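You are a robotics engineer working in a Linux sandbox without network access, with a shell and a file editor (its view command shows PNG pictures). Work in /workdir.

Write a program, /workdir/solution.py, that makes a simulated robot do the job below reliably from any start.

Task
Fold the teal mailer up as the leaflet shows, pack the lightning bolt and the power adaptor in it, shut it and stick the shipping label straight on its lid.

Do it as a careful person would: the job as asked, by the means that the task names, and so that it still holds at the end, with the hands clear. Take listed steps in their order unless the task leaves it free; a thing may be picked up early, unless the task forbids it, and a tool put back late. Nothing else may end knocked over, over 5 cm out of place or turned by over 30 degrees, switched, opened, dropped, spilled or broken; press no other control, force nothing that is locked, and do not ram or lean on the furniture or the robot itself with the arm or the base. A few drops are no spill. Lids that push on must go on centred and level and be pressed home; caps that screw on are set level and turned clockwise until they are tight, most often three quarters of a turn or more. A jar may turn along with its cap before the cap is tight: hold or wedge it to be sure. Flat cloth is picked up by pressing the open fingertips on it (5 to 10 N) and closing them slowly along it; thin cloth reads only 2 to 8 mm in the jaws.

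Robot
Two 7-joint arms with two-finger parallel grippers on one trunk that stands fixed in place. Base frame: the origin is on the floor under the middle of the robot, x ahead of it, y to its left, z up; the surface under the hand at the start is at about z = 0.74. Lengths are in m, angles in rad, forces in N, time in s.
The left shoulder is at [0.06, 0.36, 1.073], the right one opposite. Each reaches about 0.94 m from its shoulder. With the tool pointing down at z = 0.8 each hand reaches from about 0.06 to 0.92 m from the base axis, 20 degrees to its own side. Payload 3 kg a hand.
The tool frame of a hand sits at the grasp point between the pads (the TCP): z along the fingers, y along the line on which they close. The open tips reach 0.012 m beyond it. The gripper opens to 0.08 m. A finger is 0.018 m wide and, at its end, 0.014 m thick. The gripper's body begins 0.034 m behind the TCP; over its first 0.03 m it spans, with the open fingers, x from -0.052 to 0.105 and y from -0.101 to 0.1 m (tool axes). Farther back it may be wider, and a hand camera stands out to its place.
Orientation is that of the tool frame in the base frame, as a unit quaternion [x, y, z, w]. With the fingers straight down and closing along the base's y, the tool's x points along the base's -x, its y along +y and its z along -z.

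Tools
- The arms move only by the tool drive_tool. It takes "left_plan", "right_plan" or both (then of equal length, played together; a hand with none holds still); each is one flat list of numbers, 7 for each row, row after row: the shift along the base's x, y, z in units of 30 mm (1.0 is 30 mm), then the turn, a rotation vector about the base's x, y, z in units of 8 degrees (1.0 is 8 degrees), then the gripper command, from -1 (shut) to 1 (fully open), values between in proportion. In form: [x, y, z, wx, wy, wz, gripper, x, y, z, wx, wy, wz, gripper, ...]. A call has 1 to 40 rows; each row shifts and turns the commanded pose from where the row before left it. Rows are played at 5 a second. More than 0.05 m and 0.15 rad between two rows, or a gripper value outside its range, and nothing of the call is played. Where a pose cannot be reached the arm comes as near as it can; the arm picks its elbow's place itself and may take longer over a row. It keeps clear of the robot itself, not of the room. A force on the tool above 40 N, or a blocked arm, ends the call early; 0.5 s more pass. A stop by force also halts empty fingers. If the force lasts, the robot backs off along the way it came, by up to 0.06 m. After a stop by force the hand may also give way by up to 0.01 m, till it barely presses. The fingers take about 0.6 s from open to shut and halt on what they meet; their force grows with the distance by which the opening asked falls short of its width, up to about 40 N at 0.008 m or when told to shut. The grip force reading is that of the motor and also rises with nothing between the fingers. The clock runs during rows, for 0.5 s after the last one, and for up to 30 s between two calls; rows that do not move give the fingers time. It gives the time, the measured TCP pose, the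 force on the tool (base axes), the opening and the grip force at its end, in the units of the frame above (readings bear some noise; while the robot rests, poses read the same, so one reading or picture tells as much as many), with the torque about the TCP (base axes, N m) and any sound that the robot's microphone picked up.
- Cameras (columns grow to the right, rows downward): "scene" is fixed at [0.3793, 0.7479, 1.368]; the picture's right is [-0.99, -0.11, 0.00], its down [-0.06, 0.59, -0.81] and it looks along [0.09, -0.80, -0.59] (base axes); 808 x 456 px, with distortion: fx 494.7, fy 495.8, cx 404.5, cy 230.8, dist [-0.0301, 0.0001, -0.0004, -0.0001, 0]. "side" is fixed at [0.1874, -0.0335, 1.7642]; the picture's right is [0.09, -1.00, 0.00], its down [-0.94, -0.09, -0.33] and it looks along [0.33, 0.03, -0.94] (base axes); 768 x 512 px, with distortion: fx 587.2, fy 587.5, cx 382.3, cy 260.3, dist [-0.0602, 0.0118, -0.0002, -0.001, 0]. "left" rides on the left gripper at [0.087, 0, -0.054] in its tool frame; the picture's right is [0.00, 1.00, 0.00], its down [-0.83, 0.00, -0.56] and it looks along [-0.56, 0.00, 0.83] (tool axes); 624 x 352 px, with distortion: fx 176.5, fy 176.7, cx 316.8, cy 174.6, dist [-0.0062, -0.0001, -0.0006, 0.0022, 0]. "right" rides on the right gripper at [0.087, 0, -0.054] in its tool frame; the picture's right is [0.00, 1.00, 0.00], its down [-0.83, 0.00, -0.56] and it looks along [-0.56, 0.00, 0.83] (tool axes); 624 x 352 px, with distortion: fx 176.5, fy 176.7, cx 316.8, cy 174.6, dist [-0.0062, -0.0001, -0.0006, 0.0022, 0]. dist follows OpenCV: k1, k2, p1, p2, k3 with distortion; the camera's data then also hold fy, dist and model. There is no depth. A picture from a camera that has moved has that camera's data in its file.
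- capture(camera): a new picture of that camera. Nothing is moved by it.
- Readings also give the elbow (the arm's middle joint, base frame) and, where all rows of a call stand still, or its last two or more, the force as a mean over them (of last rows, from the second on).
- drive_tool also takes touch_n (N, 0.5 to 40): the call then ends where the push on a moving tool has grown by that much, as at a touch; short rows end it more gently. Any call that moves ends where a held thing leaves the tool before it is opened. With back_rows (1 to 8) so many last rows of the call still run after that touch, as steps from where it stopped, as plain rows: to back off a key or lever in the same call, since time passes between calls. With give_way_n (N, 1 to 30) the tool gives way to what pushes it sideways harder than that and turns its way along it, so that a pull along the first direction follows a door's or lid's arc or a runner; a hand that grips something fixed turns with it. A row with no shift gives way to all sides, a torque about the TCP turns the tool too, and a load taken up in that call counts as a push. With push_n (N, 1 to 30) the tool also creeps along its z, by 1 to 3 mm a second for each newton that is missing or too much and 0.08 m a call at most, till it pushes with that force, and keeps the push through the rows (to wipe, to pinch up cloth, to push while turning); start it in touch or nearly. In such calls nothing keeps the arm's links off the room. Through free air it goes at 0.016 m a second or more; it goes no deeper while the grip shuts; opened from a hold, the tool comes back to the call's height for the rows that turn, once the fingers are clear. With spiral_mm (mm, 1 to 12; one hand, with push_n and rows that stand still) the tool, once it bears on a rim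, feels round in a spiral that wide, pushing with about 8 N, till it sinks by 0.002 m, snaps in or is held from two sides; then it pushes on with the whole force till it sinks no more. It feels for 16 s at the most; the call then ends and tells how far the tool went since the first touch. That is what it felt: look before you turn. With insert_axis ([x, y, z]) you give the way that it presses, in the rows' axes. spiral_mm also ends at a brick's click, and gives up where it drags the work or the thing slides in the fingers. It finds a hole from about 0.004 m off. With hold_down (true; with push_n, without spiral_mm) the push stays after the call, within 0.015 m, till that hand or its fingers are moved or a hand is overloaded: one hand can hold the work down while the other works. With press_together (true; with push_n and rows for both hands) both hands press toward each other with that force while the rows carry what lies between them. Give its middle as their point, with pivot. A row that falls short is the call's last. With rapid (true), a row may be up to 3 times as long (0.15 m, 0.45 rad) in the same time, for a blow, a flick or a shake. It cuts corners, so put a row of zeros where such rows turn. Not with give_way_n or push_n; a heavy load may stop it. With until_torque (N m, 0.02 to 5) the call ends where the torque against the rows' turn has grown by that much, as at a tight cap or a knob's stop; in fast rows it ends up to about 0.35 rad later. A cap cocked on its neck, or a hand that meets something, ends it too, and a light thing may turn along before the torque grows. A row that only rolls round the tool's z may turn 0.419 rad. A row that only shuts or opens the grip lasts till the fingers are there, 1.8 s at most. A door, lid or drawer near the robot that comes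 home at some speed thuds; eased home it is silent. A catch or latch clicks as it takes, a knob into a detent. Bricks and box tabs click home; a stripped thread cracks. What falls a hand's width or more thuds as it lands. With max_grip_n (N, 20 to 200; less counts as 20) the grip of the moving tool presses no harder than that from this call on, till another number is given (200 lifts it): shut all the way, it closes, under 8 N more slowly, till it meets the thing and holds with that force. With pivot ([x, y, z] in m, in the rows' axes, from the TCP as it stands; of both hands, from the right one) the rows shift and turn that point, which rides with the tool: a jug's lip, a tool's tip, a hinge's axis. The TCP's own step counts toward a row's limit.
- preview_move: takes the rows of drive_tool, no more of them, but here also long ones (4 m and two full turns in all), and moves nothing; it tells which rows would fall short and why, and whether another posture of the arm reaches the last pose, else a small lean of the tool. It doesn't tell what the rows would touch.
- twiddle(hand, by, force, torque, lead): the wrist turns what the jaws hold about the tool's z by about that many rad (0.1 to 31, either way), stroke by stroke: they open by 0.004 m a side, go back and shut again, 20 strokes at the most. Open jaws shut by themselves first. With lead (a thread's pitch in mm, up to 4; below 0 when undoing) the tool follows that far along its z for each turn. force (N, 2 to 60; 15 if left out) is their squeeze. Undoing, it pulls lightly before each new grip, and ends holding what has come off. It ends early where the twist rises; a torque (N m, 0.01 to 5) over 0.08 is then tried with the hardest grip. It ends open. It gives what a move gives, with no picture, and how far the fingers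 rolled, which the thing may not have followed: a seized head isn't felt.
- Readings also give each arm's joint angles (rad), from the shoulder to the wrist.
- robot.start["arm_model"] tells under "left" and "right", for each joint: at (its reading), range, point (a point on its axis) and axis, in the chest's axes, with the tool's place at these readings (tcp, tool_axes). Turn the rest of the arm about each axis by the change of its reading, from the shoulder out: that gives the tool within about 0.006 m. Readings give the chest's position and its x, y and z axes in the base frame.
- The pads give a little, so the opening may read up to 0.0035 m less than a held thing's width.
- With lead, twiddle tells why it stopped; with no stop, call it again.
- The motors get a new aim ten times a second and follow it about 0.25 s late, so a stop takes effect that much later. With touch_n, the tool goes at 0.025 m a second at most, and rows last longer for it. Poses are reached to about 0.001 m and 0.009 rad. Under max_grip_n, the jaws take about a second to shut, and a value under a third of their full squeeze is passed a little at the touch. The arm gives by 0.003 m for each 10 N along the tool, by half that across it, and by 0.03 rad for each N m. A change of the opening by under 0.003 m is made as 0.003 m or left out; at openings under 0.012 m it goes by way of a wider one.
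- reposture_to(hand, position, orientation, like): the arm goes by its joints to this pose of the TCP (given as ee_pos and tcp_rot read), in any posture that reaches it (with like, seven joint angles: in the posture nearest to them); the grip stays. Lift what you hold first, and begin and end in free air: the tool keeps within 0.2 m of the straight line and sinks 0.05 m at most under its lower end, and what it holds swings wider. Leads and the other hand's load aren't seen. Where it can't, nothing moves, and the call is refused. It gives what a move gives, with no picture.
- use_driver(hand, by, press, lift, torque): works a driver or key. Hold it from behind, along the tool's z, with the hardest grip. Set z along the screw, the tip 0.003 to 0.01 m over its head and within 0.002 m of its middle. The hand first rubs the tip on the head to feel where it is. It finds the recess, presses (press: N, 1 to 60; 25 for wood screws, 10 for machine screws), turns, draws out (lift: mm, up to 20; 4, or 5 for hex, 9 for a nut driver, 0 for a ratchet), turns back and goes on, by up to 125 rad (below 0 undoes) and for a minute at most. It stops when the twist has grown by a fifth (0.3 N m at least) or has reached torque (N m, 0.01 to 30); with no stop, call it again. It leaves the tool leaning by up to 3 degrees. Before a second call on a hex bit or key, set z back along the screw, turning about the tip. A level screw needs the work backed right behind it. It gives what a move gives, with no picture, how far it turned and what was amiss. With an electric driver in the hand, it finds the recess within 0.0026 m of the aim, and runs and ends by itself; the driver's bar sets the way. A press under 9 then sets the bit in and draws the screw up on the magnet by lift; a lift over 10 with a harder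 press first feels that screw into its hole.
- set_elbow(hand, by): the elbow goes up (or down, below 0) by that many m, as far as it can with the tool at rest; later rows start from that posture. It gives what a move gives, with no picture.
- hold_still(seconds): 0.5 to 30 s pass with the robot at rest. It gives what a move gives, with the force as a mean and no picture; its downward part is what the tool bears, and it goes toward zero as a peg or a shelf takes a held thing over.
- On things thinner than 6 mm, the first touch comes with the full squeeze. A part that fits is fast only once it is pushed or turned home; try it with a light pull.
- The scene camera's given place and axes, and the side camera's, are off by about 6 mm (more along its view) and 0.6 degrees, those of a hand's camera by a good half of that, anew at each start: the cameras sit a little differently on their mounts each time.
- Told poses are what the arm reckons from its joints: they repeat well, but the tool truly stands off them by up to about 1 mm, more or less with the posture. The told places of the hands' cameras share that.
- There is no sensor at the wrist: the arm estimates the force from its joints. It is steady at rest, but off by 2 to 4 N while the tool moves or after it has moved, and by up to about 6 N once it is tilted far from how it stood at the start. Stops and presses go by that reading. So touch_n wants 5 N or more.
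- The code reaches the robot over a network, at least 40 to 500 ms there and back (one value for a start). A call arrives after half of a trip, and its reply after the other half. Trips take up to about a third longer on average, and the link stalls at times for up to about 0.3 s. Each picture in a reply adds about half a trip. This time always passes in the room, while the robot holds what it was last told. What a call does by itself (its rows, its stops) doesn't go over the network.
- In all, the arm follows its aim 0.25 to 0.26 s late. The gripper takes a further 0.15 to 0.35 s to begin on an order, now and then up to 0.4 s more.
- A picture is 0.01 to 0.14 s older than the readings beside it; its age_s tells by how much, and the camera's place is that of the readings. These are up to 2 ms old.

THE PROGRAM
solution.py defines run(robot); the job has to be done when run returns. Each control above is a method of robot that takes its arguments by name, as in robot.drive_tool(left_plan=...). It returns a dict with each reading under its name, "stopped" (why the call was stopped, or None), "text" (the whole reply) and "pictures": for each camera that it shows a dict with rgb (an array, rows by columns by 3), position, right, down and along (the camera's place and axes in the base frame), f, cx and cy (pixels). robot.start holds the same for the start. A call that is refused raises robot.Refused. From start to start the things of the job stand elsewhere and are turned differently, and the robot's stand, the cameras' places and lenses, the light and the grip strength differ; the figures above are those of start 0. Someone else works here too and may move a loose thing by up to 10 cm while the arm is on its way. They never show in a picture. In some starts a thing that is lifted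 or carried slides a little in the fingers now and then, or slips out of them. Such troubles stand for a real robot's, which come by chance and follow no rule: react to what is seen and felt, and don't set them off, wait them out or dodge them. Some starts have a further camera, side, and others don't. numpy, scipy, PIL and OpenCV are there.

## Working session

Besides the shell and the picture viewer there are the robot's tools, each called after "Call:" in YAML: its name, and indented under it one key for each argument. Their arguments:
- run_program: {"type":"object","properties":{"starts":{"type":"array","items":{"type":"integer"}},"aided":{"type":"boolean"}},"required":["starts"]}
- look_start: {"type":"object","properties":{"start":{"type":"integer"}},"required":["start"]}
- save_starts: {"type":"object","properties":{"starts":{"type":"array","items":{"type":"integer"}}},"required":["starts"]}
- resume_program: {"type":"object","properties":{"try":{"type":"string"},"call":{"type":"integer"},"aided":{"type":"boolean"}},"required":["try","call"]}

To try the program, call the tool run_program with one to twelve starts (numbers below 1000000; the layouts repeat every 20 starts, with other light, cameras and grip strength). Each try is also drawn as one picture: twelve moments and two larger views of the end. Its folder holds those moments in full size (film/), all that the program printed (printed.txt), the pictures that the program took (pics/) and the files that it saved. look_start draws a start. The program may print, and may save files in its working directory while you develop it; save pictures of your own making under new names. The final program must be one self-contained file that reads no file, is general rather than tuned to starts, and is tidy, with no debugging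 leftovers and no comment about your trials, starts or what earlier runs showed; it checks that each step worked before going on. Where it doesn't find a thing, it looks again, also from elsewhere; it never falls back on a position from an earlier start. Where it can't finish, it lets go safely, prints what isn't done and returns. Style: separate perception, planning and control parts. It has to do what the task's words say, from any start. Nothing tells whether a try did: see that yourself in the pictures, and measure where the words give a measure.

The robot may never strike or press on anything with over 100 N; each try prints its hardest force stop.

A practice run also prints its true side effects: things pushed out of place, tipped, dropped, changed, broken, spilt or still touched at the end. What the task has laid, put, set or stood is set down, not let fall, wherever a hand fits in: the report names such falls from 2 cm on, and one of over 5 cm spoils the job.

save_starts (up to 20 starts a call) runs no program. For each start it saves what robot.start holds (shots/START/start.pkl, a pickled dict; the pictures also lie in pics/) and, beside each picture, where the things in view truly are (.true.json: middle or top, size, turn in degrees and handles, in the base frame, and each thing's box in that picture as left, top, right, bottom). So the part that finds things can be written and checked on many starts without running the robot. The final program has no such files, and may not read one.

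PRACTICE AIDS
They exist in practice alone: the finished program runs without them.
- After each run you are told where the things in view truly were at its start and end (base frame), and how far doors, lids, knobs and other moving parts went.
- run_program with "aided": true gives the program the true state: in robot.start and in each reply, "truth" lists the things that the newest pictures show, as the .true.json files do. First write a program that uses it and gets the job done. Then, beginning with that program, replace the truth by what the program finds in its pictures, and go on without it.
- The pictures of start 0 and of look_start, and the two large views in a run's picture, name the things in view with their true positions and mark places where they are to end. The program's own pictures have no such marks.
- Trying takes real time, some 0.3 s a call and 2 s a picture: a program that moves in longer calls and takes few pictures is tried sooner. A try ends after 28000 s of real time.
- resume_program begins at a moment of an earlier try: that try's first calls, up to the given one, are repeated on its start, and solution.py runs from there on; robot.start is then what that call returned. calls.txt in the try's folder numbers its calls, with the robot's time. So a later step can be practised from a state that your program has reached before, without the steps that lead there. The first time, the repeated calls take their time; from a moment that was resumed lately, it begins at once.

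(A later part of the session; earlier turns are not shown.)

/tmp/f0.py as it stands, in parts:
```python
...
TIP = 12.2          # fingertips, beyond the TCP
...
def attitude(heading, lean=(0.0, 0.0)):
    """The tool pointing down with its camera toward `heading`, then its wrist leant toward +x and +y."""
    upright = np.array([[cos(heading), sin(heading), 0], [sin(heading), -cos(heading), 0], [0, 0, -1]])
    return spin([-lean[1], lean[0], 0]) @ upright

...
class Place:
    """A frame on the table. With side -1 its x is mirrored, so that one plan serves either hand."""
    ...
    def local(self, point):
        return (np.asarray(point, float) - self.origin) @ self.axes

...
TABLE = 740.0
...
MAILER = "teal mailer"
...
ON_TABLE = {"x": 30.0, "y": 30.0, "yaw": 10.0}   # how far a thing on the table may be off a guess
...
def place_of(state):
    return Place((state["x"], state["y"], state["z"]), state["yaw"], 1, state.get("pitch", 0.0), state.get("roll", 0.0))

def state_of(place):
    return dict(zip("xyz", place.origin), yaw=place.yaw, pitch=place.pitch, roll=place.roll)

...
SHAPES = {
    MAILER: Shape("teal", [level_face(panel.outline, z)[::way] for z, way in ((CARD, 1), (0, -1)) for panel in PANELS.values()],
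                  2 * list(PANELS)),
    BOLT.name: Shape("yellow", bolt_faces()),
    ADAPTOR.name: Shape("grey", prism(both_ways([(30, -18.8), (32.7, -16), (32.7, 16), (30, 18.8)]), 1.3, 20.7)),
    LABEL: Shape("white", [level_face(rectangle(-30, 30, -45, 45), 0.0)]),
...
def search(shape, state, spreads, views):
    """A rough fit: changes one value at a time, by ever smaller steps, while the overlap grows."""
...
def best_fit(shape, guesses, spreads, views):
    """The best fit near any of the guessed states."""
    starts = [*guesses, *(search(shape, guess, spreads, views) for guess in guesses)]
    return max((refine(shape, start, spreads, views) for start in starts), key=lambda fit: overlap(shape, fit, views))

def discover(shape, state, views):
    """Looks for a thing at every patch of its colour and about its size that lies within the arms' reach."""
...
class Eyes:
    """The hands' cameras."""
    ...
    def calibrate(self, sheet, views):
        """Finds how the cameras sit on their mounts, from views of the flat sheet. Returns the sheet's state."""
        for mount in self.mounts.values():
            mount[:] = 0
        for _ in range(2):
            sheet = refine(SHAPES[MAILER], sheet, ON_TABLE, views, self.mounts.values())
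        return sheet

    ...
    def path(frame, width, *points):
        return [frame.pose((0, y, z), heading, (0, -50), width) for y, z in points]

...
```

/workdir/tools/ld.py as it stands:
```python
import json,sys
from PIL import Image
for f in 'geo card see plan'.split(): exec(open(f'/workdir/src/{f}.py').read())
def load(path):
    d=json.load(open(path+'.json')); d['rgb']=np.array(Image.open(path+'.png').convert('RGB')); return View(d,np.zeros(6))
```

```bash
cd /workdir && cat src/see.py
```

```text
# ======================================================================================
# Perception: models of the things are fitted to the outlines in the hands' pictures.
# A thing's state is a dict of x, y, z, yaw, pitch and roll, and for the mailer its creases.
# ======================================================================================

WOOD = np.array([170.0, 140.0, 102.0])   # every picture is balanced so that the table has this colour
ON_TABLE = {"x": 30.0, "y": 30.0, "yaw": 10.0}   # how far a thing on the table may be off a guess


def excess(a, b):
    return (a - b) / (a + b + 20)


# For each colour, the test that its pixels pass and a level that falls at its edges.
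COLOURS = {
    "teal": lambda r, g, b: (excess(g, r) > 0.12, g - r),
    "yellow": lambda r, g, b: ((excess(g, b) > 0.33) & (excess(g, r) > -0.14), g - 1.5 * b),
    "grey": lambda r, g, b: ((abs(r - b) < 0.08 * (r + b) + 14) & (abs(g - r) < 0.06 * (g + r) + 9), -g),
    "white": lambda r, g, b: ((b > 165) & (r > 165), b),
    "wood": lambda r, g, b: ((abs(excess(r, g) - 0.09) < 0.05) & (abs(excess(r, b) - 0.24) < 0.08) & (r > 70), r - b),
}


def place_of(state):
    return Place((state["x"], state["y"], state["z"]), state["yaw"], 1, state.get("pitch", 0.0), state.get("roll", 0.0))


def state_of(place):
    return dict(zip("xyz", place.origin), yaw=place.yaw, pitch=place.pitch, roll=place.roll)


def signed_area(polygon):
    x, y = np.asarray(polygon, float).T[:2]
    return (x @ np.roll(y, -1) - y @ np.roll(x, -1)) / 2


def level_face(outline, z):
    """An outline at a height, anticlockwise from above."""
    face = np.array([(x, y, z) for x, y in outline], float)
    return face if signed_area(face) > 0 else face[::-1]


def prism(outline, low, high):
    top, foot = level_face(outline, high), level_face(outline, low)
    return [top] + [np.array([top[i], top[i - 1], foot[i - 1], foot[i]]) for i in range(len(top))]


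def rectangle(x0, x1, y0, y1):
    return [(x0, y0), (x1, y0), (x1, y1), (x0, y1)]


class Shape:
    """Faces of one colour, each anticlockwise from outside. A mailer's faces ride on its panels."""

    def __init__(self, colour, faces, panels=None):
        self.colour, self.faces, self.panels = colour, faces, panels
        self.rings = np.split(np.arange(sum(map(len, faces))), np.cumsum([len(face) for face in faces])[:-1])

    def corners(self, state):
        faces = self.faces
        if self.panels:
            placed = fold(state)
            faces = [face @ placed[name][0].T + placed[name][1] for name, face in zip(self.panels, faces)]
        return place_of(state).point(np.vstack(faces))


def bolt_faces():
    """Two zigzags of tube, each the other turned half round."""
    faces, line = [], np.array([(-55.0, -6.0), (0.5, 19.5), (4.0, 6.2), (50.0, 12.6)])
    for a, b in [*zip(line, line[1:]), *zip(-line, -line[1:])]:
        across = np.array([a[1] - b[1], b[0] - a[0]]) * 2.8 / np.linalg.norm(b - a)
        faces += prism([a - across, b - across, b + across, a + across], 5.0, 16.0)
    return faces


SHAPES = {
    MAILER: Shape("teal", [level_face(panel.outline, z)[::way] for z, way in ((CARD, 1), (0, -1)) for panel in PANELS.values()],
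                  2 * list(PANELS)),
    BOLT.name: Shape("yellow", bolt_faces()),
    ADAPTOR.name: Shape("grey", prism(both_ways([(30, -18.8), (32.7, -16), (32.7, 16), (30, 18.8)]), 1.3, 20.7)),
    LABEL: Shape("white", [level_face(rectangle(-30, 30, -45, 45), 0.0)]),
    "feeder": Shape("grey", prism(rectangle(*FEEDER[0]), -FEEDER_HEIGHT, 0.0)),
}


class View:
    """One picture. `mount` is how far its camera sits off its told place: a shift and a turn in its own axes."""

    def __init__(self, picture, mount):
        self.mount = mount
        self.position = np.array(picture["position"]) * 1000
        self.axes = np.array([picture["right"], picture["down"], picture["along"]])
        self.focal = np.array([picture["f"], picture.get("fy", picture["f"])])
        self.centre = np.array([picture["cx"], picture["cy"]])
        self.distortion = np.array(picture.get("dist", [0.0] * 5), float)
        rgb = np.asarray(picture["rgb"], np.float32)
        r, g, b = rgb.transpose(2, 0, 1)
        wood = (r > 90) & (0.72 * r < g) & (g < 0.92 * r) & (0.48 * r < b) & (b < 0.72 * r)
        self.rgb = rgb * (WOOD / np.median(rgb[wood], axis=0)).astype(np.float32) if wood.sum() > 2000 else rgb
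        self.size = np.array(r.shape[::-1])
        self.layers = {}

    def layer(self, colour):
        """The pixels of a colour, with specks and print closed, and its level."""
        if colour not in self.layers:
            mask, level = COLOURS[colour](*self.rgb.transpose(2, 0, 1))
            mask = cv2.morphologyEx(mask.astype(np.float32), cv2.MORPH_CLOSE, np.ones((3, 3)))
            if colour == "grey":   # teal and wood blend to thin lines of it
                mask = cv2.morphologyEx(mask, cv2.MORPH_OPEN, np.ones((3, 3)))
            self.layers[colour] = mask, level
        return self.layers[colour]

    def mounted(self):
        return self.position + self.mount[:3] @ self.axes, spin(self.mount[3:]) @ self.axes

    def project(self, points):
        position, axes = self.mounted()
        seen = (points - position) @ axes.T
        x, y = (seen[:, :2] / np.maximum(seen[:, 2:], 5.0)).T
        k1, k2, p1, p2, k3 = self.distortion
        r = x * x + y * y
        near = np.minimum(r, 6.0)
        swell, fade = 1 + near * (k1 + near * (k2 + near * k3)), near / np.maximum(r, 1e-9)
        bent = np.c_[x * swell + fade * (2 * p1 * x * y + p2 * (r + 2 * x * x)),
                     y * swell + fade * (p1 * (r + 2 * y * y) + 2 * p2 * x * y)]
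        return bent * self.focal + self.centre

    def ground(self, pixels, z):
        """Where the rays through pixels meet the level z; far off for those that never do."""
        position, axes = self.mounted()
        flat = cv2.undistortPoints(((pixels - self.centre) / self.focal)[:, None], np.eye(3), self.distortion)[:, 0]
        rays = np.c_[flat, np.ones(len(flat))] @ axes
        return position + rays * ((z - position[2]) / np.minimum(rays[:, 2:], -1e-3))

    def shows(self, colour, points):
        return sample(self.layer(colour)[0], self.project(points)) > 0.5

    def silhouette(self, shape, corners):
        """The pixels that a shape covers, and those of its faces that are turned to the camera."""
        pixels, cover = self.project(corners), np.zeros(self.size[::-1], np.uint8)
        rings = [ring for ring in shape.rings if signed_area(pixels[ring]) < 0]
        for ring in rings:
            cv2.fillPoly(cover, [np.round(pixels[ring] * 16).astype(np.int32)], 1, shift=4)
        return cover, rings


def sample(image, pixels):
    """An image's values at an array of pixel positions; zero outside it."""
    return map_coordinates(image, np.moveaxis(pixels[..., ::-1], -1, 0), order=1)


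class Outline:
    """Points along a shape's outline in one view, each with the nearest edge of its colour across that outline."""

    def __init__(self, view, shape, corners, reach):
        self.view = view
        cover, rings = view.silhouette(shape, corners)
        sides = np.array([(a, b) for ring in rings for a, b in zip(ring, np.roll(ring, -1))], int).reshape(-1, 2)
        pixels = view.project(corners)
        counts = np.clip(np.linalg.norm(pixels[sides[:, 0]] - pixels[sides[:, 1]], axis=1) / 3, 1, 30).astype(int)
        self.ends = np.repeat(sides, counts, axis=0)
        self.parts = np.array([(i + 0.5) / count for count in counts for i in range(count)])[:, None]
        points = self.points(corners)
        along = self.points(corners, 0.01) - points
        normals = np.c_[-along[:, 1], along[:, 0]] / (np.linalg.norm(along, axis=1, keepdims=True) + 1e-9)
        cover = cover.astype(np.float32)
        keep = (sample(cover, points + 2.5 * normals) < 0.3) & (sample(cover, points - normals) > 0.5)
        keep &= ((points > 4) & (points < view.size - 5)).all(axis=1)
        self.ends, self.parts, self.normals, points = self.ends[keep], self.parts[keep], normals[keep], points[keep]

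        steps = np.arange(-reach - 3, reach + 3.1, 0.5)
        mask, level = (sample(image, points[:, None] + steps[:, None] * self.normals[:, None]) for image in view.layer(shape.colour))
        leaving = (mask[:, 3:-9] - mask[:, 9:-3]) * (1 - 0.5 * (steps[6:-6] / reach) ** 2)
        window = leaving.argmax(axis=1)[:, None] + np.arange(1, 11)
        fall = np.maximum(np.take_along_axis(level[:, :-1] - level[:, 1:], window, axis=1), 0) ** 2 + 1e-6
        self.edges = points + self.normals * (((steps[window] + 0.25) * fall).sum(axis=1) / fall.sum(axis=1))[:, None]
        self.found = leaving.max(axis=1) > 0.3

    def points(self, corners, further=0.0):
        start, end = corners[self.ends[:, 0]], corners[self.ends[:, 1]]
        return self.view.project(start + (end - start) * (self.parts + further))

    def misses(self, corners):
        """How many pixels each point lies off its edge."""
        return ((self.points(corners) - self.edges) * self.normals).sum(axis=1)[self.found]


def overlap(shape, state, views):
    """How many more of the pixels that a shape covers have its colour than have not."""
    corners = shape.corners(state)
    return sum((2 * view.layer(shape.colour)[0][view.silhouette(shape, corners)[0] > 0] - 1).sum() for view in views)


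def search(shape, state, spreads, views):
    """A rough fit: changes one value at a time, by ever smaller steps, while the overlap grows."""
    best = overlap(shape, state, views)
    for scale in (1.0, 0.5, 0.25, 0.12):
        for _ in range(6):
            before = best
            for name, spread in spreads.items():
                for way in (scale, -scale):
                    trial = {**state, name: state.get(name, 0.0) + way * spread}
                    score = overlap(shape, trial, views)
                    if score > best:
                        best, state = score, trial
            if best == before:
                break
    return state


def refine(shape, state, spreads, views, mounts=()):
    """A fine fit to the edges, which also adjusts the given cameras' mounts.

    `spreads` tells which values are free and how far they may be off. The result's "support"
    is the share of the outline that lies on an edge."""
    state = {**dict.fromkeys(spreads, 0.0), **state}
    knobs = [(state, name, spread, state[name]) for name, spread in spreads.items()]
    knobs += [(mount, i, spread, 0.0) for mount in mounts for i, spread in enumerate([3.0] * 3 + [0.3] * 3)]

    def misses():
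        corners = shape.corners(state)
        return np.concatenate([outline.misses(corners) for outline in outlines])

    for reach, tolerance in ((8, 4.0), (5, 2.0), (3, 1.0), (3, 0.6), (3, 0.6)):
        outlines = [Outline(view, shape, shape.corners(state), reach) for view in views]
        miss, slopes = misses(), []
        for values, key, spread, _ in knobs:
            values[key] += 0.01 * spread
            slopes.append((misses() - miss) / 0.01)
            values[key] -= 0.01 * spread
        slopes, change = np.array(slopes).T, np.zeros(len(knobs))
        strayed = np.array([(values[key] - first) / spread for values, key, spread, first in knobs])
        for _ in range(4):
            weighted = slopes.T / (1 + ((miss + slopes @ change) / tolerance) ** 2) ** 2 * 0.3
            change = -np.linalg.solve(weighted @ slopes + np.eye(len(knobs)), weighted @ miss + strayed)
        for (values, key, spread, _), amount in zip(knobs, change):
            values[key] += amount * spread
    state["support"] = (abs(misses()) < 1.2).sum() / max(20, sum(len(outline.found) for outline in outlines))
    return state


def best_fit(shape, guesses, spreads, views):
    """The best fit near any of the guessed states."""
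    starts = [*guesses, *(search(shape, guess, spreads, views) for guess in guesses)]
    return max((refine(shape, start, spreads, views) for start in starts), key=lambda fit: overlap(shape, fit, views))


def discover(shape, state, views):
    """Looks for a thing at every patch of its colour and about its size that lies within the arms' reach."""
    def middle(mask):
        return view.ground(np.argwhere(mask)[::3, ::-1], state["z"])[:, :2].mean(axis=0)

    def centred(yaw):
        guess = {**state, "x": centre[0], "y": centre[1], "yaw": yaw}
        for _ in range(2):
            cover = view.silhouette(shape, shape.corners(guess))[0]
            if cover.any():
                guess.update(zip("xy", (guess["x"], guess["y"]) + centre - middle(cover)))
        return guess

    fits, tried = [{**state, "support": 0.0}], []
    for view in views:
        _, labels, stats, _ = cv2.connectedComponentsWithStats(view.layer(shape.colour)[0].astype(np.uint8))
        for label in np.flatnonzero(stats[1:, cv2.CC_STAT_AREA] > 25) + 1:
            centre = middle(labels == label)
            if not (100 < centre[0] < 1000 and abs(centre[1]) < 750) or any(np.linalg.norm(centre - old) < 10 for old in tried):
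                continue
            if 0.25 < stats[label, cv2.CC_STAT_AREA] / (1 + view.silhouette(shape, shape.corners(centred(0)))[0].sum()) < 2.5:
                tried.append(centre)
                turns = sorted(map(centred, range(-180, 180, 15)), key=lambda turn: -overlap(shape, turn, views))
                fits += [refine(shape, search(shape, turn, ON_TABLE, views), ON_TABLE, views) for turn in turns[:3]]
    return max(fits, key=lambda fit: fit["support"])


def toward_feeder(label, views):
    """The label's state, turned half round if need be so that its +y end lies on the feeder."""
    return max((label, {**label, "yaw": label["yaw"] + 180}), key=lambda state: overlap(SHAPES["feeder"], state, views))


def bare(points, views):
    """Which points of the table show nothing but table in some view."""
    return np.any([view.shows("wood", points) for view in views], axis=0)


def table_edges(views):
    """The x of the table's near edge, and the y of its left end where that is seen against the floor."""
    def first_bare(start, end):
        points = np.linspace((*start, TABLE), (*end, TABLE), 300)
        return points[np.argmax(np.convolve(bare(points, views), np.ones(6), "valid"))]

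    near = np.percentile([first_bare((100, y), (700, y))[0] for y in range(-400, 401, 40)], 25)
    left = np.median([first_bare((near + x, 800), (near + x, 200))[1] for x in range(20, 101, 10)])
    return float(near), float(left)


class Eyes:
    """The hands' cameras."""

    def __init__(self, robot):
        self.robot = robot
        self.mounts = {hand: np.zeros(6) for hand in SIDE}

    def views(self, *hands):
        self.robot.hold_still(seconds=0.5)
        return [View(self.robot.capture(camera=hand)["pictures"][hand], self.mounts[hand]) for hand in hands or SIDE]

    def calibrate(self, sheet, views):
        """Finds how the cameras sit on their mounts, from views of the flat sheet. Returns the sheet's state."""
        for mount in self.mounts.values():
            mount[:] = 0
        for _ in range(2):
            sheet = refine(SHAPES[MAILER], sheet, ON_TABLE, views, self.mounts.values())
        return sheet
```

```bash
cd /workdir && cat > tools/laberr.py <<'E'
exec(open('/workdir/tools/ld.py').read())
import glob
np.set_printoptions(precision=1,suppress=True)
END={301:(469,1,-92,474,-22,-91),303:(471,4,-92,470,-19,-92),304:(473,1,-91,473,-24,-92),306:(473,8,-88,476,-16,-89),307:(476,5,-90,479,-20,-91),308:(474,8,-91,476,-19,-91),311:(466,8,-88,466,-17,-87),316:(473,4,-90,471,-21,-90),317:(477,4,-90,488,-20,-90),319:(469,10,-91,469,-16,-91)}
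def tcp(path):
    d=json.load(open(path+'.json'))
    C=np.array([d['right'],d['down'],d['along']]); T=np.array([[0,1,0],[-.829,0,-.559],[-.559,0,.829]])
    R=C.T@T
    return np.array(d['position'])*1000-R@np.array([87,0,-54.]),R
def frame(path,pt,lean):
    p,R=tcp(path); best=None
    for h in (0,180):
        A=R@attitude(h,lean).T
        if A[2,2]>0.98: best=(h,Place(p+R@np.array([0,0,TIP])-A@np.array(pt,float),np.degrees(np.arctan2(A[1,0],A[0,0]))))
    return best
for d in sorted(glob.glob('/workdir/runs/09[89]*')):
    n=int(d[-3:])
    ps=sorted(glob.glob(d+'/pics/*.png'),key=lambda p:int(re.search(r'pics/(\d+)_',p)[1])); ps=[p[:-4] for p in ps]
    k=max(j for j in range(len(ps)-2) if all(q.endswith('right') for q in ps[j-2:j+1]))
    h,F=frame(ps[k],(0,15,120),(0,-50))
    t=[x for f in glob.glob(f'/workdir/shots/{n%20}/pics/*.true.json')+glob.glob(f'/workdir/shots/{n%20}/*.true.json') for x in (lambda j: j if isinstance(j,list) else j.get('things',[]))(json.load(open(f))) if x['name']=='shipping label']
    c=np.array(t[0]['centre'])*1000 if t else None
    h2,S=frame(ps[k+2],(170,-40,150),(0,-15))
    s=''
    if n in END:
        e=END[n]; B=Place((e[0],e[1],740),e[2]); s=f'spot in true box {B.local(S.origin)} label in box {B.local((e[3],e[4],805))[:2]} label in spot {S.local((e[3],e[4],805))[:2]}'
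    print(n,h,'true label in est',None if c is None else F.local(c),round(F.yaw),s)
E
python3 tools/laberr.py
```

```text
Traceback (most recent call last):
  File "/workdir/tools/laberr.py", line 23, in <module>
    h2,S=frame(ps[k+2],(170,-40,150),(0,-15))
    ^^^^
TypeError: cannot unpack non-iterable NoneType object
```

```bash
cd /workdir && ls runs/099_start317/pics/*.png | tail -16 | sed 's/.*\///' | tr '\n' ' '; echo; ls runs/099_start301/pics/*.png | tail -14 | sed 's/.*\///' | tr '\n' ' '; ls shots/1 shots/1/pics; sed -n 1,135p src/job.py; sed -n 730,800p src/job.py
```

```text
490_right.png 493_right.png 499_right.png 501_left.png 513_right.png 514_left.png 517_right.png 518_left.png 521_right.png 522_left.png 524_right.png 525_left.png 555_right.png 556_left.png 559_right.png 560_left.png 
454_right.png 455_left.png 459_right.png 462_right.png 469_right.png 471_left.png 484_right.png 485_left.png 487_right.png 488_left.png 516_right.png 518_left.png 521_right.png 522_left.png shots/1:
pics
start.pkl

shots/1/pics:
000_left.json
000_left.png
000_left.true.json
000_right.json
000_right.png
000_right.true.json
000_scene.json
000_scene.png
000_scene.true.json
000_side.json
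000_side.png
000_side.true.json

# ======================================================================================
# Control: the job
# ======================================================================================

# A step is tried until `done` holds. `expect` gives the creases that it should leave.
Step = namedtuple("Step", "name act expect done")
ATTEMPTS = 7
SEEN = 0.55       # the least support for a fit to be trusted
GLIMPSED = 0.35   # the same where the thing is partly hidden
LOOSE = 12.0      # the least angle of the front wall at which a finger gets under it


def rolled(name):
    return {f"{name} {part}": 90.0 for part in ("front ear", "back ear", "outer", "top", "inner")}


class Job:
    def __init__(self, robot):
        self.arms = Arms(robot)
        self.eyes = Eyes(robot)
        self.troubles = (Trouble, robot.Refused)
        self.mailer = {"z": TABLE}   # its state, as last seen
        self.places = {}             # the goods and the label
        self.packed = set()
        self.locked = set()          # the sides whose tabs have clicked home
        self.labelled = self.smoothed = False
        self.edge = self.left_end = self.sites = None
        self.attempt = 0

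    @property
    def box(self):
        return place_of(self.mailer)

    def crease(self, name):
        return self.mailer.get(name, 0.0)

    def lid_angle(self):
        return self.crease("back") + self.crease("lid")

    # ---- looking

    def overview(self, number=0):
        self.arms.bring({hand: (lookout(side, number), self.arms.joints(hand)) for side, hand in HAND.items()})
        return self.eyes.views()

    def find(self, name, state, views=None):
        """Searches the whole table for a thing, from one lookout after another."""
        for number in range(3):
            views = views if views and number == 0 else self.overview(number)
            found = discover(SHAPES[name], state, views)
            dbg(self, f'find {name} {number}', est=(name, found))
            if found["support"] > (GLIMPSED if name == MAILER and not self.sites else SEEN):
                return toward_feeder(found, views) if name == LABEL else found
        raise Trouble(f"the {name} is nowhere to be seen")

    def locate(self, item, views=None):
        self.places[item.name] = place_of(self.find(item.name, {"z": TABLE}, views))

    def survey(self):
        """Calibrates the cameras on the flat sheet, finds the things, and chooses where to work."""
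        overview = self.overview()
        self.mailer = self.find(MAILER, {"z": TABLE}, overview)
        self.stand_back()
        views = overview + self.eyes.views()
        self.arms.go_both({hand: [watch(side, self.box.origin, 120, 140, 10)] for side, hand in HAND.items()})
        self.mailer = self.eyes.calibrate(self.mailer, views + self.eyes.views())
        dbg(self, f'calibrated {self.eyes.mounts}', est=(MAILER, self.mailer))
        if self.mailer["support"] < 0.8:
            raise Trouble("the views of the sheet do not agree")
        for item in ITEMS:
            self.locate(item, overview)
        self.places[LABEL] = place_of(self.find(LABEL, {"z": TABLE + FEEDER_HEIGHT}, overview))
        self.edge, self.left_end = table_edges(overview)
        self.sites = choose_sites(self.edge, self.places[LABEL])
        dbg(self, f'edge {self.edge} {self.left_end} sites {[site.origin[:2] for site in self.sites]}')

    def watching(self, hand):
        return watch(SIDE[hand], self.box.origin)

    def stand_back(self, left=ELBOW_OUT, right=ELBOW_OUT):
        self.arms.bring({"left": (self.watching("left"), left), "right": (self.watching("right"), right)})

    def look(self, expect=None):
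        """Measures the mailer from both sides, and also from the front if its wings are in question."""
        expect = expect or {}
        spreads = {**ON_TABLE, **dict.fromkeys(expect, 20.0)}
        if self.crease("back") > 30:
            spreads = {"front": 3.0, "back": 3.0, "lid": 3.0, "tuck": 8.0, **spreads}
        self.stand_back()
        views = self.eyes.views()
        if "left wing" in expect or "right wing" in expect:
            views += self.overview()
        guesses = [{**self.mailer, **expect}] + [self.mailer] * bool(expect)
        fit = best_fit(SHAPES[MAILER], guesses, spreads, views)
        dbg(self, 'look', est=(MAILER, fit))
        if fit["support"] < SEEN:
            self.mailer = self.find(MAILER, self.mailer)
            self.stand_back()
            fit = best_fit(SHAPES[MAILER], [self.mailer, {**self.mailer, **expect}], spreads, self.eyes.views())
        self.mailer = {**fit, **{name: angle for side in self.locked for name, angle in rolled(HAND[side]).items()}}

    def has_moved(self, *hands):
        """A quick look at the mailer from where the hands are, which takes note if it is elsewhere."""
        fit = best_fit(SHAPES[MAILER], [self.mailer], ON_TABLE, self.eyes.views(*hands))
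        dbg(self, 'confirm', est=(MAILER, fit))
        moved = np.linalg.norm(self.box.local(place_of(fit).origin)) > 12
        if moved:
            self.mailer = fit
        return moved

    def confirm(self):
        """A last look before the hands touch the mailer."""
        if self.has_moved():
            raise Trouble("the mailer has moved")

    # ---- making room

    def sheet_site(self):
        return room_for_front(self.box, self.places[LABEL], self.edge)

    def in_the_way(self):
        zones = busy_zones(self.sites, self.sheet_site())
        return [item for item in ITEMS if gap(footprint(item, self.places[item.name]), zones) < 4]

    def clear_site(self):
        """Moves those of the goods aside that lie where the hands will need room."""
        for item in self.in_the_way():
            views, zones = self.overview(), busy_zones(self.sites, self.sheet_site()) + [(self.box, SHEET)]
            self.locate(item, views)
            own = [(self.places[item.name], [outskirts(item, 15)])]
            for goal, points in waiting_places(item, zones, self.sites.home):
                if points[:, 1].max() < self.left_end and all(gap(point[None], own) == 0 for point in points[~bare(points, views)]):
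                    break
            else:
            return lambda: all(self.crease(name.replace("_", " ")) >= angle for name, angle in least.items())

        def side(number, *sites):
            name = HAND[number]
            return Step(f"rolling the {name} side", lambda: self.make_side(number, *(getattr(self.sites, site) for site in sites)),
                        {**rolled(name), "front": 88.0, "back": 88.0},
                        lambda: number in self.locked and self.crease(name + " outer") > 75)

        def packing(item):
            return Step(f"packing the {item.name}", lambda: self.pack(item), {}, lambda: item in self.packed)

        def wing(number):
            name = HAND[number] + " wing"
            return Step(f"creasing the {name}", lambda: self.crease_wing(number), {name: 54.0}, lambda: self.crease(name) > 40)

        return [
            Step("finding the things", self.survey, None, lambda: self.sites),
            Step("making room", self.clear_site, {}, lambda: not self.in_the_way()),
            Step("sliding the sheet clear", self.slide_sheet, {},
                 lambda: np.linalg.norm(self.sheet_site().origin - self.box.origin) < 15),
            Step("raising the front wall", self.raise_front, {"front": 60.0}, reached(front=45)),
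            Step("raising the back wall", self.begin_back, {"back": 57.0, "front": 60.0}, reached(back=45)),
            Step("standing the walls up", self.overfold_walls, {"front": 82.0, "back": 79.0}, reached(front=75, back=73)),
            side(-1, "left", "left"), side(1, "right", "home"), packing(BOLT), packing(ADAPTOR),
            Step("creasing the tuck flap", self.crease_tuck, {"tuck": 67.0}, reached(tuck=55)),
            wing(-1), wing(1),
            Step("squaring the wings", self.overfold_wings, {"left wing": 92.0, "right wing": 92.0},
                 reached(left_wing=80, right_wing=80)),
            Step("shutting the lid", self.shut_lid, {"lid": 90.0, "tuck": 89.0}, reached(lid=78)),
            Step("laying the label on", self.stick_label, {}, lambda: self.labelled),
            Step("pressing the label on", self.smooth_label, {}, lambda: self.smoothed),
        ]

    def guarded(self, name, act):
        """Tells whether an action ran through. If it did not, the hands let go."""
        try:
            act()
            return True
        except self.troubles as trouble:
            print(f"Trouble in {name}: {trouble}")
            dbg(self, f'TROUBLE {trouble}', 'left', 'right')
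            self.arms.withdraw()
            return False

    def perform(self, step):
        """Tries a step until it is seen to be done, and tells whether it is."""
        for self.attempt in range(ATTEMPTS):
            if step.done():
                return True
            dbg(self, f'==== {step.name} {self.attempt}')
            self.guarded(step.name, step.act)
            if step.expect is not None and not any(self.guarded("looking", lambda: self.look(step.expect)) for _ in range(2)):
                return False
        return step.done()
```

```bash
cd /workdir && sed -n '/^def watch/,/^def /p' src/plan.py; python3 - <<'E'
import json
j=json.load(open('/workdir/shots/1/pics/000_scene.true.json')); print(type(j), list(j)[:3] if isinstance(j,dict) else j[0])
E
grep -n "TOP_Z\|^MID\|^WIDE\|^DEEP" src/card.py; sed -n 1,80p src/card.py
```

```text
def watch(side, over, out=185.0, height=330.0, lean=22.0):
    """Beside a point on the table, with the camera looking down and across."""
    return Place((*over[:2], TABLE), -90, side).pose((out, 0, height), 0, (lean, 0), 0, tip=(0, 0, 0))


def lookout(side, number=0):
<class 'dict'> ['time_s', 'things']
8:MID = CARD / 2
13:TOP_Z = MID + WALL

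# ======================================================================================
# The mailer. Its frame: the middle of its floor, y toward the lid, z up from the table.
# ======================================================================================

TABLE = 740.0
CARD = 3.0
MID = CARD / 2
HALF_DEPTH = 56.3     # front and back creases
EAR_X = 90.0
SIDE_X = 93.2
WALL = 63.1           # every wall's height, crease to crease
TOP_Z = MID + WALL
LID_END = 229.1       # the crease between lid and tuck flap
WING_X = 82.0

Panel = namedtuple("Panel", "parent hinge outward outline")


def both_ways(half):
    return half + [(-x, y) for x, y in reversed(half)]


def flat_panels():
    panels = {
        "floor": Panel(None, None, None, both_ways([(93.2, -56.3), (93.2, 56.3)])),
        "front": Panel("floor", (0, -56.3), (0, -1), both_ways([(90, -56.3), (90, -119.3), (10.5, -119.3), (6, -110)])),
        "back": Panel("floor", (0, 56.3), (0, 1), both_ways([(90, 56.3), (90, 119.4)])),
        "lid": Panel("back", (0, 119.4), (0, 1), both_ways([(82, 119.4), (82, 229.1)])),
        "tuck": Panel("lid", (0, 229.1), (0, 1), both_ways([(77.5, 229.1), (76, 266), (71, 279), (59, 285)])),
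    }
    ear = [(90, 59), (141.3, 60), (141.3, 101.5), (116, 115), (90, 117)]
    for side, name in HAND.items():
        def add(part, parent, hinge, outline):
            panels[f"{name} {part}"] = Panel(parent, (side * hinge, 0), (side, 0), [(side * x, y) for x, y in outline])

        add("front ear", "front", EAR_X, [(x, -y) for x, y in ear])
        add("back ear", "back", EAR_X, ear)
        add("wing", "lid", WING_X, [(82, 121), (97, 125), (112, 136), (125, 152), (135.2, 169), (135.2, 203), (82, 222)])
        add("outer", "floor", SIDE_X, [(93.2, -57.5), (156.3, -57.5), (156.3, 57.5), (93.2, 57.5)])
        add("top", f"{name} outer", 156.3, [(156.3, -54), (163, -54), (163, 54), (156.3, 54)])
        add("inner", f"{name} top", 163, [(163, -53.5), (222.7, -50.7), (222.7, 50.7), (163, 53.5)])
    return panels


PANELS = flat_panels()


def fold(angles):
    """For each panel, the rotation and shift that take it from the flat sheet to the given crease angles."""
    placed = {"floor": (np.eye(3), np.zeros(3))}
    for name, panel in PANELS.items():
        if panel.parent:
            rot, shift = placed[panel.parent]
            hinge = np.array([*panel.hinge, MID])
            own = spin(np.array([panel.outward[1], -panel.outward[0], 0]) * angles.get(name, 0.0))
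            placed[name] = rot @ own, rot @ (hinge - own @ hinge) + shift
    return placed


def on_panel(angles, name, x, y, off=0.0):
    """Where a point of the flat sheet, `off` above its middle plane, lies once folded."""
    rot, shift = fold(angles)[name]
    return rot @ np.array([x, y, MID + off]) + shift



# The other things. An item is gripped at `heading`, and goes to `spot` in the box, turned by `turn`.
Item = namedtuple("Item", "name size heading width grip_z spot turn")
BOLT = Item("lightning bolt", (120.0, 50.0), -153.0, 38.0, 6.0, (-20.0, 2.0), 45.0)
ADAPTOR = Item("power adaptor", (66.0, 38.0), 180.0, 38.0, 10.0, (40.0, -5.0), 90.0)
ITEMS = (BOLT, ADAPTOR)
LABEL = "shipping label"
MAILER = "teal mailer"
FEEDER = [(-60, 60, -20.5, 97.5), (-30, 30, -45, 0)]   # its body and the label's free end, in the label's frame
FEEDER_HEIGHT = 75.0
```

```bash
cd /workdir && python3 - <<'E'
import re
s=open('tools/laberr.py').read()
s=s.replace("""    h2,S=frame(ps[k+2],(170,-40,150),(0,-15))
""","""    p,R=tcp(ps[k+2]); o=p-Place((0,0,TABLE),-90).axes@np.array([185,0,330.]); S=Place(o,END[n][2] if n in END else -90)
""").replace("spot in true box","est box in true box").replace("label in spot","label in est box")
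open('tools/laberr.py','w').write(s)
E
python3 tools/laberr.py
```

```text
300 0 true label in est [ 4.7 -2.5 -0.6] -65 
302 0 true label in est [ 1.   1.2 -0.9] -90 
305 0 true label in est [ 1.6  1.4 -0.8] -127 
309 0 true label in est [ 1.4  0.3 -1.8] -105 
310 0 true label in est [ 0.2 -0.6 -1. ] -113 
312 0 true label in est [ 3.2  1.2 -1.2] -90 
313 0 true label in est [ 0.8 -0.8 -0.9] -68 
314 0 true label in est [-1.3  1.2 -1.9] -113 
315 0 true label in est [ 0.8 -2.  -0.8] -83 
318 0 true label in est [ 1.6  0.1 -0.9] -75 
301 0 true label in est [ 0.   1.5 -1.3] -61 est box in true box [0.6 5.4 1.8] label in box [22.8  5.8] label in est box [22.2  0.4]
303 0 true label in est [ 0.8 -0.6 -1.5] -111 est box in true box [-0.   0.8  1.8] label in box [23.  -0.2] label in est box [23.1 -1. ]
304 0 true label in est [ 1.5 -2.9 -0.5] -83 est box in true box [1.7 1.9 1.2] label in box [25.   0.4] label in est box [23.3 -1.5]
306 0 true label in est [ 0.8  0.9 -1. ] -93 est box in true box [1.6 0.1 0.6] label in box [24.1  2.2] label in est box [22.4  2. ]
307 0 true label in est [ 1.  -1.4 -0.7] -89 est box in true box [0.  5.5 0.6] label in box [25.  3.] label in est box [25.  -2.5]
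308 0 true label in est [ 4.9  1.  -0.2] -60 est box in true box [0.8 1.2 1.2] label in box [27.   2.5] label in est box [26.2  1.3]
311 0 true label in est [ 1.1  1.3 -2. ] -78 est box in true box [ 0.8 -1.8  2.7] label in box [25.  -0.9] label in est box [24.1  1. ]
316 0 true label in est [ 3.7 -1.5 -1.3] -65 est box in true box [-0.7 -0.9  1.5] label in box [25. -2.] label in est box [25.7 -1.1]
317 0 true label in est [-2.  -1.8 -0.9] -62 est box in true box [ 2.5 11.4  0.7] label in box [24. 11.] label in est box [21.5 -0.4]
319 0 true label in est [ 4.9 -3.1  1.3] -89 est box in true box [-1.8  0.2 -0.6] label in box [26.   0.5] label in est box [27.8  0.2]
```

```bash
cd /workdir && sed -n 560,640p src/job.py; ls runs/099_start317/pics/*.png | tail -26 | sed 's/.*\///' | tr '\n' ' '; ls tools
```

```text
        self.stand_back(left=ELBOW_UP)
        self.hold_rim(frame)
        arms.go(hand, shifted(tuck_pinch(frame, first, 60, 130), 40 * UP), tuck_pinch(frame, first, 60, 40),
                15.0, tuck_pinch(frame, first, 60))
        arms.pinch(hand, "the tuck flap")
        arms.hold_down(holder, 22)
        arms.go(hand, *[tuck_pinch(frame, tuck, 0) for tuck in np.linspace(first, 125, 27)[1:]])
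        arms.wait(3)
        dbg(self, 'tuck', hand, holder)
        arms.go(hand, *[tuck_pinch(frame, tuck, 0) for tuck in range(120, 69, -5)])
        arms.grip(hand, 30)
        arms.go(hand, 10.0, tuck_pinch(frame, 70, 30, 40), 45.0, shifted(tuck_pinch(frame, 20, 30, 150), 40 * UP))
        self.leave_rim(frame)

    def crease_wing(self, side):
        arms, frame, hand, holder = self.arms, self.box.mirrored(side), HAND[side], HAND[-side]
        first = max(0.0, self.crease(hand + " wing"))
        around = wing_grasp(frame, first, -first, 60, back_off=28.5)
        self.hold_rim(frame)
        arms.go(hand, shifted(around, frame.axes @ (110, 0, 60)), 20.0, around)
        arms.pinch(hand, "the lid's wing")
        arms.hold_down(holder, 22)
        arms.go(hand, *[wing_grasp(frame, angle, -angle, 0) for angle in np.linspace(first, 60, 13)[1:]])
        arms.wait(3)
        keys = (60, -58, 10), (64, -52, 20), (70, -44, 32), (78, -36, 42), (86, -28, 46), (98, -20, 46)
        arms.go(hand, *[wing_grasp(frame, *key) for key in keys], turn=4, loose=True)
        arms.swing_elbow(hand, ELBOW_OUT)   # or the wrist may flip over on the way out
        arms.wait(2)
        dbg(self, 'wing', hand, holder)
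        away = wing_grasp(frame, 45, 0, 70)
        arms.go(hand, 10.0, wing_grasp(frame, 80, -10, 50), away, 45.0, shifted(away, frame.axes @ (130, 0, 60)), loose=True)
        self.leave_rim(frame)

    def overfold_wings(self):
        """Folds both wings flat against the lid at once, so that they spring back to about square."""
        frames = {hand: self.box.mirrored(side) for side, hand in HAND.items()}

        def both(path, **options):
            self.arms.go_both({hand: path(frame) for hand, frame in frames.items()}, **options)

        self.stand_back()
        both(lambda f: [shifted(wing_cage(f, 200, 28, 10), 40 * UP), wing_cage(f, 160, 28, 10)])
        self.confirm()
        both(lambda f: [wing_cage(f, 130, 28, 10), 6.0, wing_cage(f, 76, 28, 10)])
        both(lambda f: [wing_cage(f, *key) for key in ((64, 26), (58, 16), (57, 11), (57, 11))], step=2, loose=True)
        self.arms.wait(3)
        dbg(self, 'flat', 'left', 'right')
        both(lambda f: [2.0, wing_cage(f, 60, 31), wing_cage(f, 76, 31, 4), 6.0, wing_cage(f, 110, 31, 10),
                        45.0, shifted(wing_cage(f, 200, 31, 10), 60 * UP)], loose=True)

    def tuck_in(self, box):
        """Folds the lid and its tuck flap between the jaws, until the end of the flap is behind the front wall.

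        Then the jaws widen as the hind finger pushes the lid down, or its end would wedge between them."""
        arms, hand, least = self.arms, HAND[box.side], (self.lid_angle(), self.crease("tuck"))
        ready = corner_grasp(box, 0, least, 10)
        arms.go(hand, shifted(ready, box.axes @ (190, 20, 90)), shifted(ready, box.axes @ (0, 20, 50)))
        self.confirm()
        arms.go(hand, 15.0, ready, corner_grasp(box, 0, least))
        arms.go(hand, *[corner_grasp(box, stage, least) for stage in np.arange(0.25, 8.1, 0.25)], loose=True)
        dbg(self, 'tucked', hand)
        keys = (161, -9, 62), (163, -6, 68), (166, -3, 74), (170, 0, 79), (182, 6, 79)
        arms.go(hand, *[lid_push(box, *key) for key in keys], step=1, turn=1, loose=True)
        dbg(self, 'down', hand)
        arms.go(hand, shifted(arms.told[hand], 25 * UP), box.pose((0, -35, TOP_Z + 25), 0))

    def shut_lid(self):
        arms, box = self.arms, self.box.mirrored(self.near_side())
        hand = HAND[box.side]
        self.stand_back()
        arms.go(HAND[-box.side], watch(-box.side, box.origin, 305))
        if self.lid_angle() < 150:
            self.tuck_in(box)
        else:
            arms.go(hand, box.pose((0, -35, TOP_Z + 70), 0))
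        arms.go(hand, box.pose((0, -35, TOP_Z + 4), 0), step=4)
        arms.press(hand, 10, 10)
        dbg(self, 'pressed', hand)
        arms.let_up(hand, 30)

    # ---- labelling
454_right.png 455_left.png 463_right.png 464_left.png 467_right.png 468_left.png 473_right.png 474_left.png 485_right.png 486_left.png 490_right.png 493_right.png 499_right.png 501_left.png 513_right.png 514_left.png 517_right.png 518_left.png 521_right.png 522_left.png 524_right.png 525_left.png 555_right.png 556_left.png 559_right.png 560_left.png arm.py
bird.py
cam.py
chk.py
crop.py
d.py
dry.py
ed.py
edges.py
ends.py
geom.py
ik.py
laberr.py
lay.py
ld.py
lk.py
mont.py
near.py
pics.py
res.py
resf.py
rv.py
s.py
short.py
site.py_
stops.py
summ.py
tl.py
vis.py
```

```bash
cd /workdir && cat > tools/shutfit.py <<'E'
exec(open('/workdir/tools/ld.py').read())
import glob,pickle,os
np.set_printoptions(precision=1,suppress=True)
END={301:(469,1,-92),303:(471,4,-92),304:(473,1,-91),306:(473,8,-88),307:(476,5,-90),308:(474,8,-91),311:(466,8,-88),316:(473,4,-90),317:(477,4,-90),319:(469,10,-91)}
def rolled(name): return {f"{name} {part}": 90.0 for part in ("front ear", "back ear", "outer", "top", "inner")}
def pics(d): return [p[:-4] for p in sorted(glob.glob(d+'/pics/*.png'),key=lambda p:int(re.search(r'pics/(\d+)_',p)[1])) if '/000_' not in p]
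def mounts(d):
    f='/tmp/mount_'+d.split('/')[-1]+'.pkl'
    if os.path.exists(f): return pickle.load(open(f,'rb'))
    eyes=Eyes(None); V=[]
    for p in pics(d)[:6]:
        v=load(p); v.mount=eyes.mounts[p.split('_')[-1]]; V.append(v)
    s=discover(SHAPES[MAILER],{'z':TABLE},V[:2]); s=eyes.calibrate(s,V)
    pickle.dump(eyes.mounts,open(f,'wb')); return eyes.mounts
def view(p,M):
    v=load(p); v.mount=M[p.split('_')[-1]]; return v
def peel(ps): return max(j for j in range(len(ps)-2) if all(q.endswith('right') for q in ps[j-2:j+1]))
def shut_views(d):
    ps=pics(d); k=peel(ps); M=mounts(d)
    return [view(p,M) for p in ps[k-4:k-2]]
SHUT={**rolled('left'),**rolled('right'),'front':89.5,'back':90.5,'lid':90.,'tuck':89.,'left wing':92.,'right wing':92.,'z':TABLE}
def show(f,B): return f"{B.local(place_of(f).origin)[:2]} yaw {f['yaw']-B.yaw:.1f} "+' '.join(f'{k} {f[k]:.1f}' for k in ('front','back','lid','tuck'))+f" sup {f['support']:.2f}"
if __name__=='__main__':
  for d in sorted(glob.glob('/workdir/runs/099*')):
    n=int(d[-3:]); e=END[n]; B=Place((e[0],e[1],740),e[2]); V=shut_views(d)
    for back in (90.,84.,78.):
        g={**SHUT,**state_of(B),'back':back}
        f=best_fit(SHAPES[MAILER],[g],{"front": 3.0, "back": 3.0,**ON_TABLE,'lid':20.,'tuck':20.},V)
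        print(n,back,show(f,B))
    f=best_fit(SHAPES[MAILER],[{**SHUT,**state_of(B)}],ON_TABLE,V); print(n,'rigid',show(f,B))
E
python3 tools/shutfit.py
```

```text
301 90.0 [0.6 0.4] yaw 0.4 front 89.4 back 90.3 lid 83.5 tuck 87.9 sup 0.94
301 84.0 [ 0.5 -0.9] yaw 0.3 front 90.4 back 88.8 lid 84.8 tuck 87.6 sup 0.94
301 78.0 [0.6 0.1] yaw 0.3 front 89.7 back 90.4 lid 83.7 tuck 88.0 sup 0.93
301 rigid [ 0.6 -0.3] yaw 0.2 front 89.5 back 90.5 lid 90.0 tuck 89.0 sup 0.93
303 90.0 [-0.4  0.3] yaw 0.4 front 89.7 back 89.9 lid 120.7 tuck 89.0 sup 0.94
303 84.0 [-0.4  0.3] yaw 0.4 front 89.7 back 89.9 lid 120.7 tuck 89.0 sup 0.94
303 78.0 [-0.4  0.3] yaw 0.4 front 89.7 back 89.9 lid 120.7 tuck 89.0 sup 0.94
303 rigid [-0.5  0.1] yaw 0.5 front 89.5 back 90.5 lid 90.0 tuck 89.0 sup 0.93
304 90.0 [1.1 0.4] yaw 0.1 front 90.1 back 89.4 lid 123.3 tuck 86.3 sup 0.92
304 84.0 [1.1 0.4] yaw 0.1 front 90.1 back 89.4 lid 123.3 tuck 86.3 sup 0.92
304 78.0 [1.1 0.4] yaw 0.1 front 90.1 back 89.4 lid 123.3 tuck 86.3 sup 0.92
304 rigid [1.1 0.6] yaw 0.2 front 89.5 back 90.5 lid 90.0 tuck 89.0 sup 0.91
306 90.0 [ 0.7 -0.5] yaw -0.3 front 89.0 back 90.7 lid 115.0 tuck 89.0 sup 0.86
306 84.0 [ 0.7 -0.5] yaw -0.3 front 89.0 back 90.7 lid 115.0 tuck 89.0 sup 0.86
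306 78.0 [ 0.7 -0.5] yaw -0.3 front 89.0 back 90.7 lid 115.0 tuck 89.0 sup 0.86
306 rigid [ 0.4 -1.6] yaw -0.3 front 89.5 back 90.5 lid 90.0 tuck 89.0 sup 0.89
307 90.0 [0.7 0.9] yaw 0.1 front 90.2 back 89.7 lid 117.9 tuck 89.0 sup 0.93
307 84.0 [0.7 0.9] yaw 0.1 front 90.2 back 89.7 lid 117.9 tuck 89.0 sup 0.93
307 78.0 [0.7 0.9] yaw 0.1 front 90.2 back 89.7 lid 117.9 tuck 89.0 sup 0.93
307 rigid [0.7 1. ] yaw 0.3 front 89.5 back 90.5 lid 90.0 tuck 89.0 sup 0.95
308 90.0 [-0.4  0.4] yaw 0.2 front 89.6 back 89.8 lid 82.3 tuck 83.6 sup 0.94
308 84.0 [-0.3 -0.6] yaw 0.2 front 90.3 back 88.4 lid 83.6 tuck 87.3 sup 0.93
308 78.0 [-0.3 -3.6] yaw 0.2 front 92.7 back 85.5 lid 86.3 tuck 87.2 sup 0.83
308 rigid [-0.4  0.2] yaw 0.2 front 89.5 back 90.5 lid 90.0 tuck 89.0 sup 0.95
311 90.0 [ 1.1 -1.7] yaw 0.2 front 89.5 back 90.0 lid 114.8 tuck 89.0 sup 0.90
311 84.0 [ 1.1 -1.7] yaw 0.2 front 89.5 back 90.0 lid 114.8 tuck 89.0 sup 0.90
311 78.0 [ 1.1 -1.7] yaw 0.2 front 89.5 back 90.0 lid 114.8 tuck 89.0 sup 0.90
311 rigid [ 1.2 -2.1] yaw 0.3 front 89.5 back 90.5 lid 90.0 tuck 89.0 sup 0.91
316 90.0 [-0.6  0.5] yaw -0.3 front 89.2 back 90.3 lid 82.9 tuck 83.0 sup 0.88
316 84.0 [-0.6 -1.2] yaw -0.3 front 90.7 back 88.3 lid 84.7 tuck 85.8 sup 0.86
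316 78.0 [-0.6 -3.1] yaw -0.4 front 92.3 back 86.4 lid 86.2 tuck 86.1 sup 0.81
316 rigid [-0.5 -0.2] yaw -0.4 front 89.5 back 90.5 lid 90.0 tuck 89.0 sup 0.87
317 90.0 [1.6 0.7] yaw -0.5 front 89.3 back 90.6 lid 114.9 tuck 89.0 sup 0.84
317 84.0 [1.6 0.7] yaw -0.5 front 89.3 back 90.6 lid 114.9 tuck 89.0 sup 0.84
317 78.0 [1.6 0.7] yaw -0.5 front 89.3 back 90.6 lid 114.9 tuck 89.0 sup 0.84
317 rigid [ 1.6 -0.1] yaw -0.6 front 89.5 back 90.5 lid 90.0 tuck 89.0 sup 0.85
319 90.0 [1.  0.4] yaw 0.3 front 89.8 back 89.7 lid 83.3 tuck 86.8 sup 0.88
319 84.0 [1.  0.4] yaw 0.3 front 89.8 back 89.7 lid 83.3 tuck 86.8 sup 0.88
319 78.0 [1.  0.4] yaw 0.3 front 89.8 back 89.7 lid 83.3 tuck 86.8 sup 0.88
319 rigid [1.1 0.1] yaw 0.3 front 89.5 back 90.5 lid 90.0 tuck 89.0 sup 0.88
```

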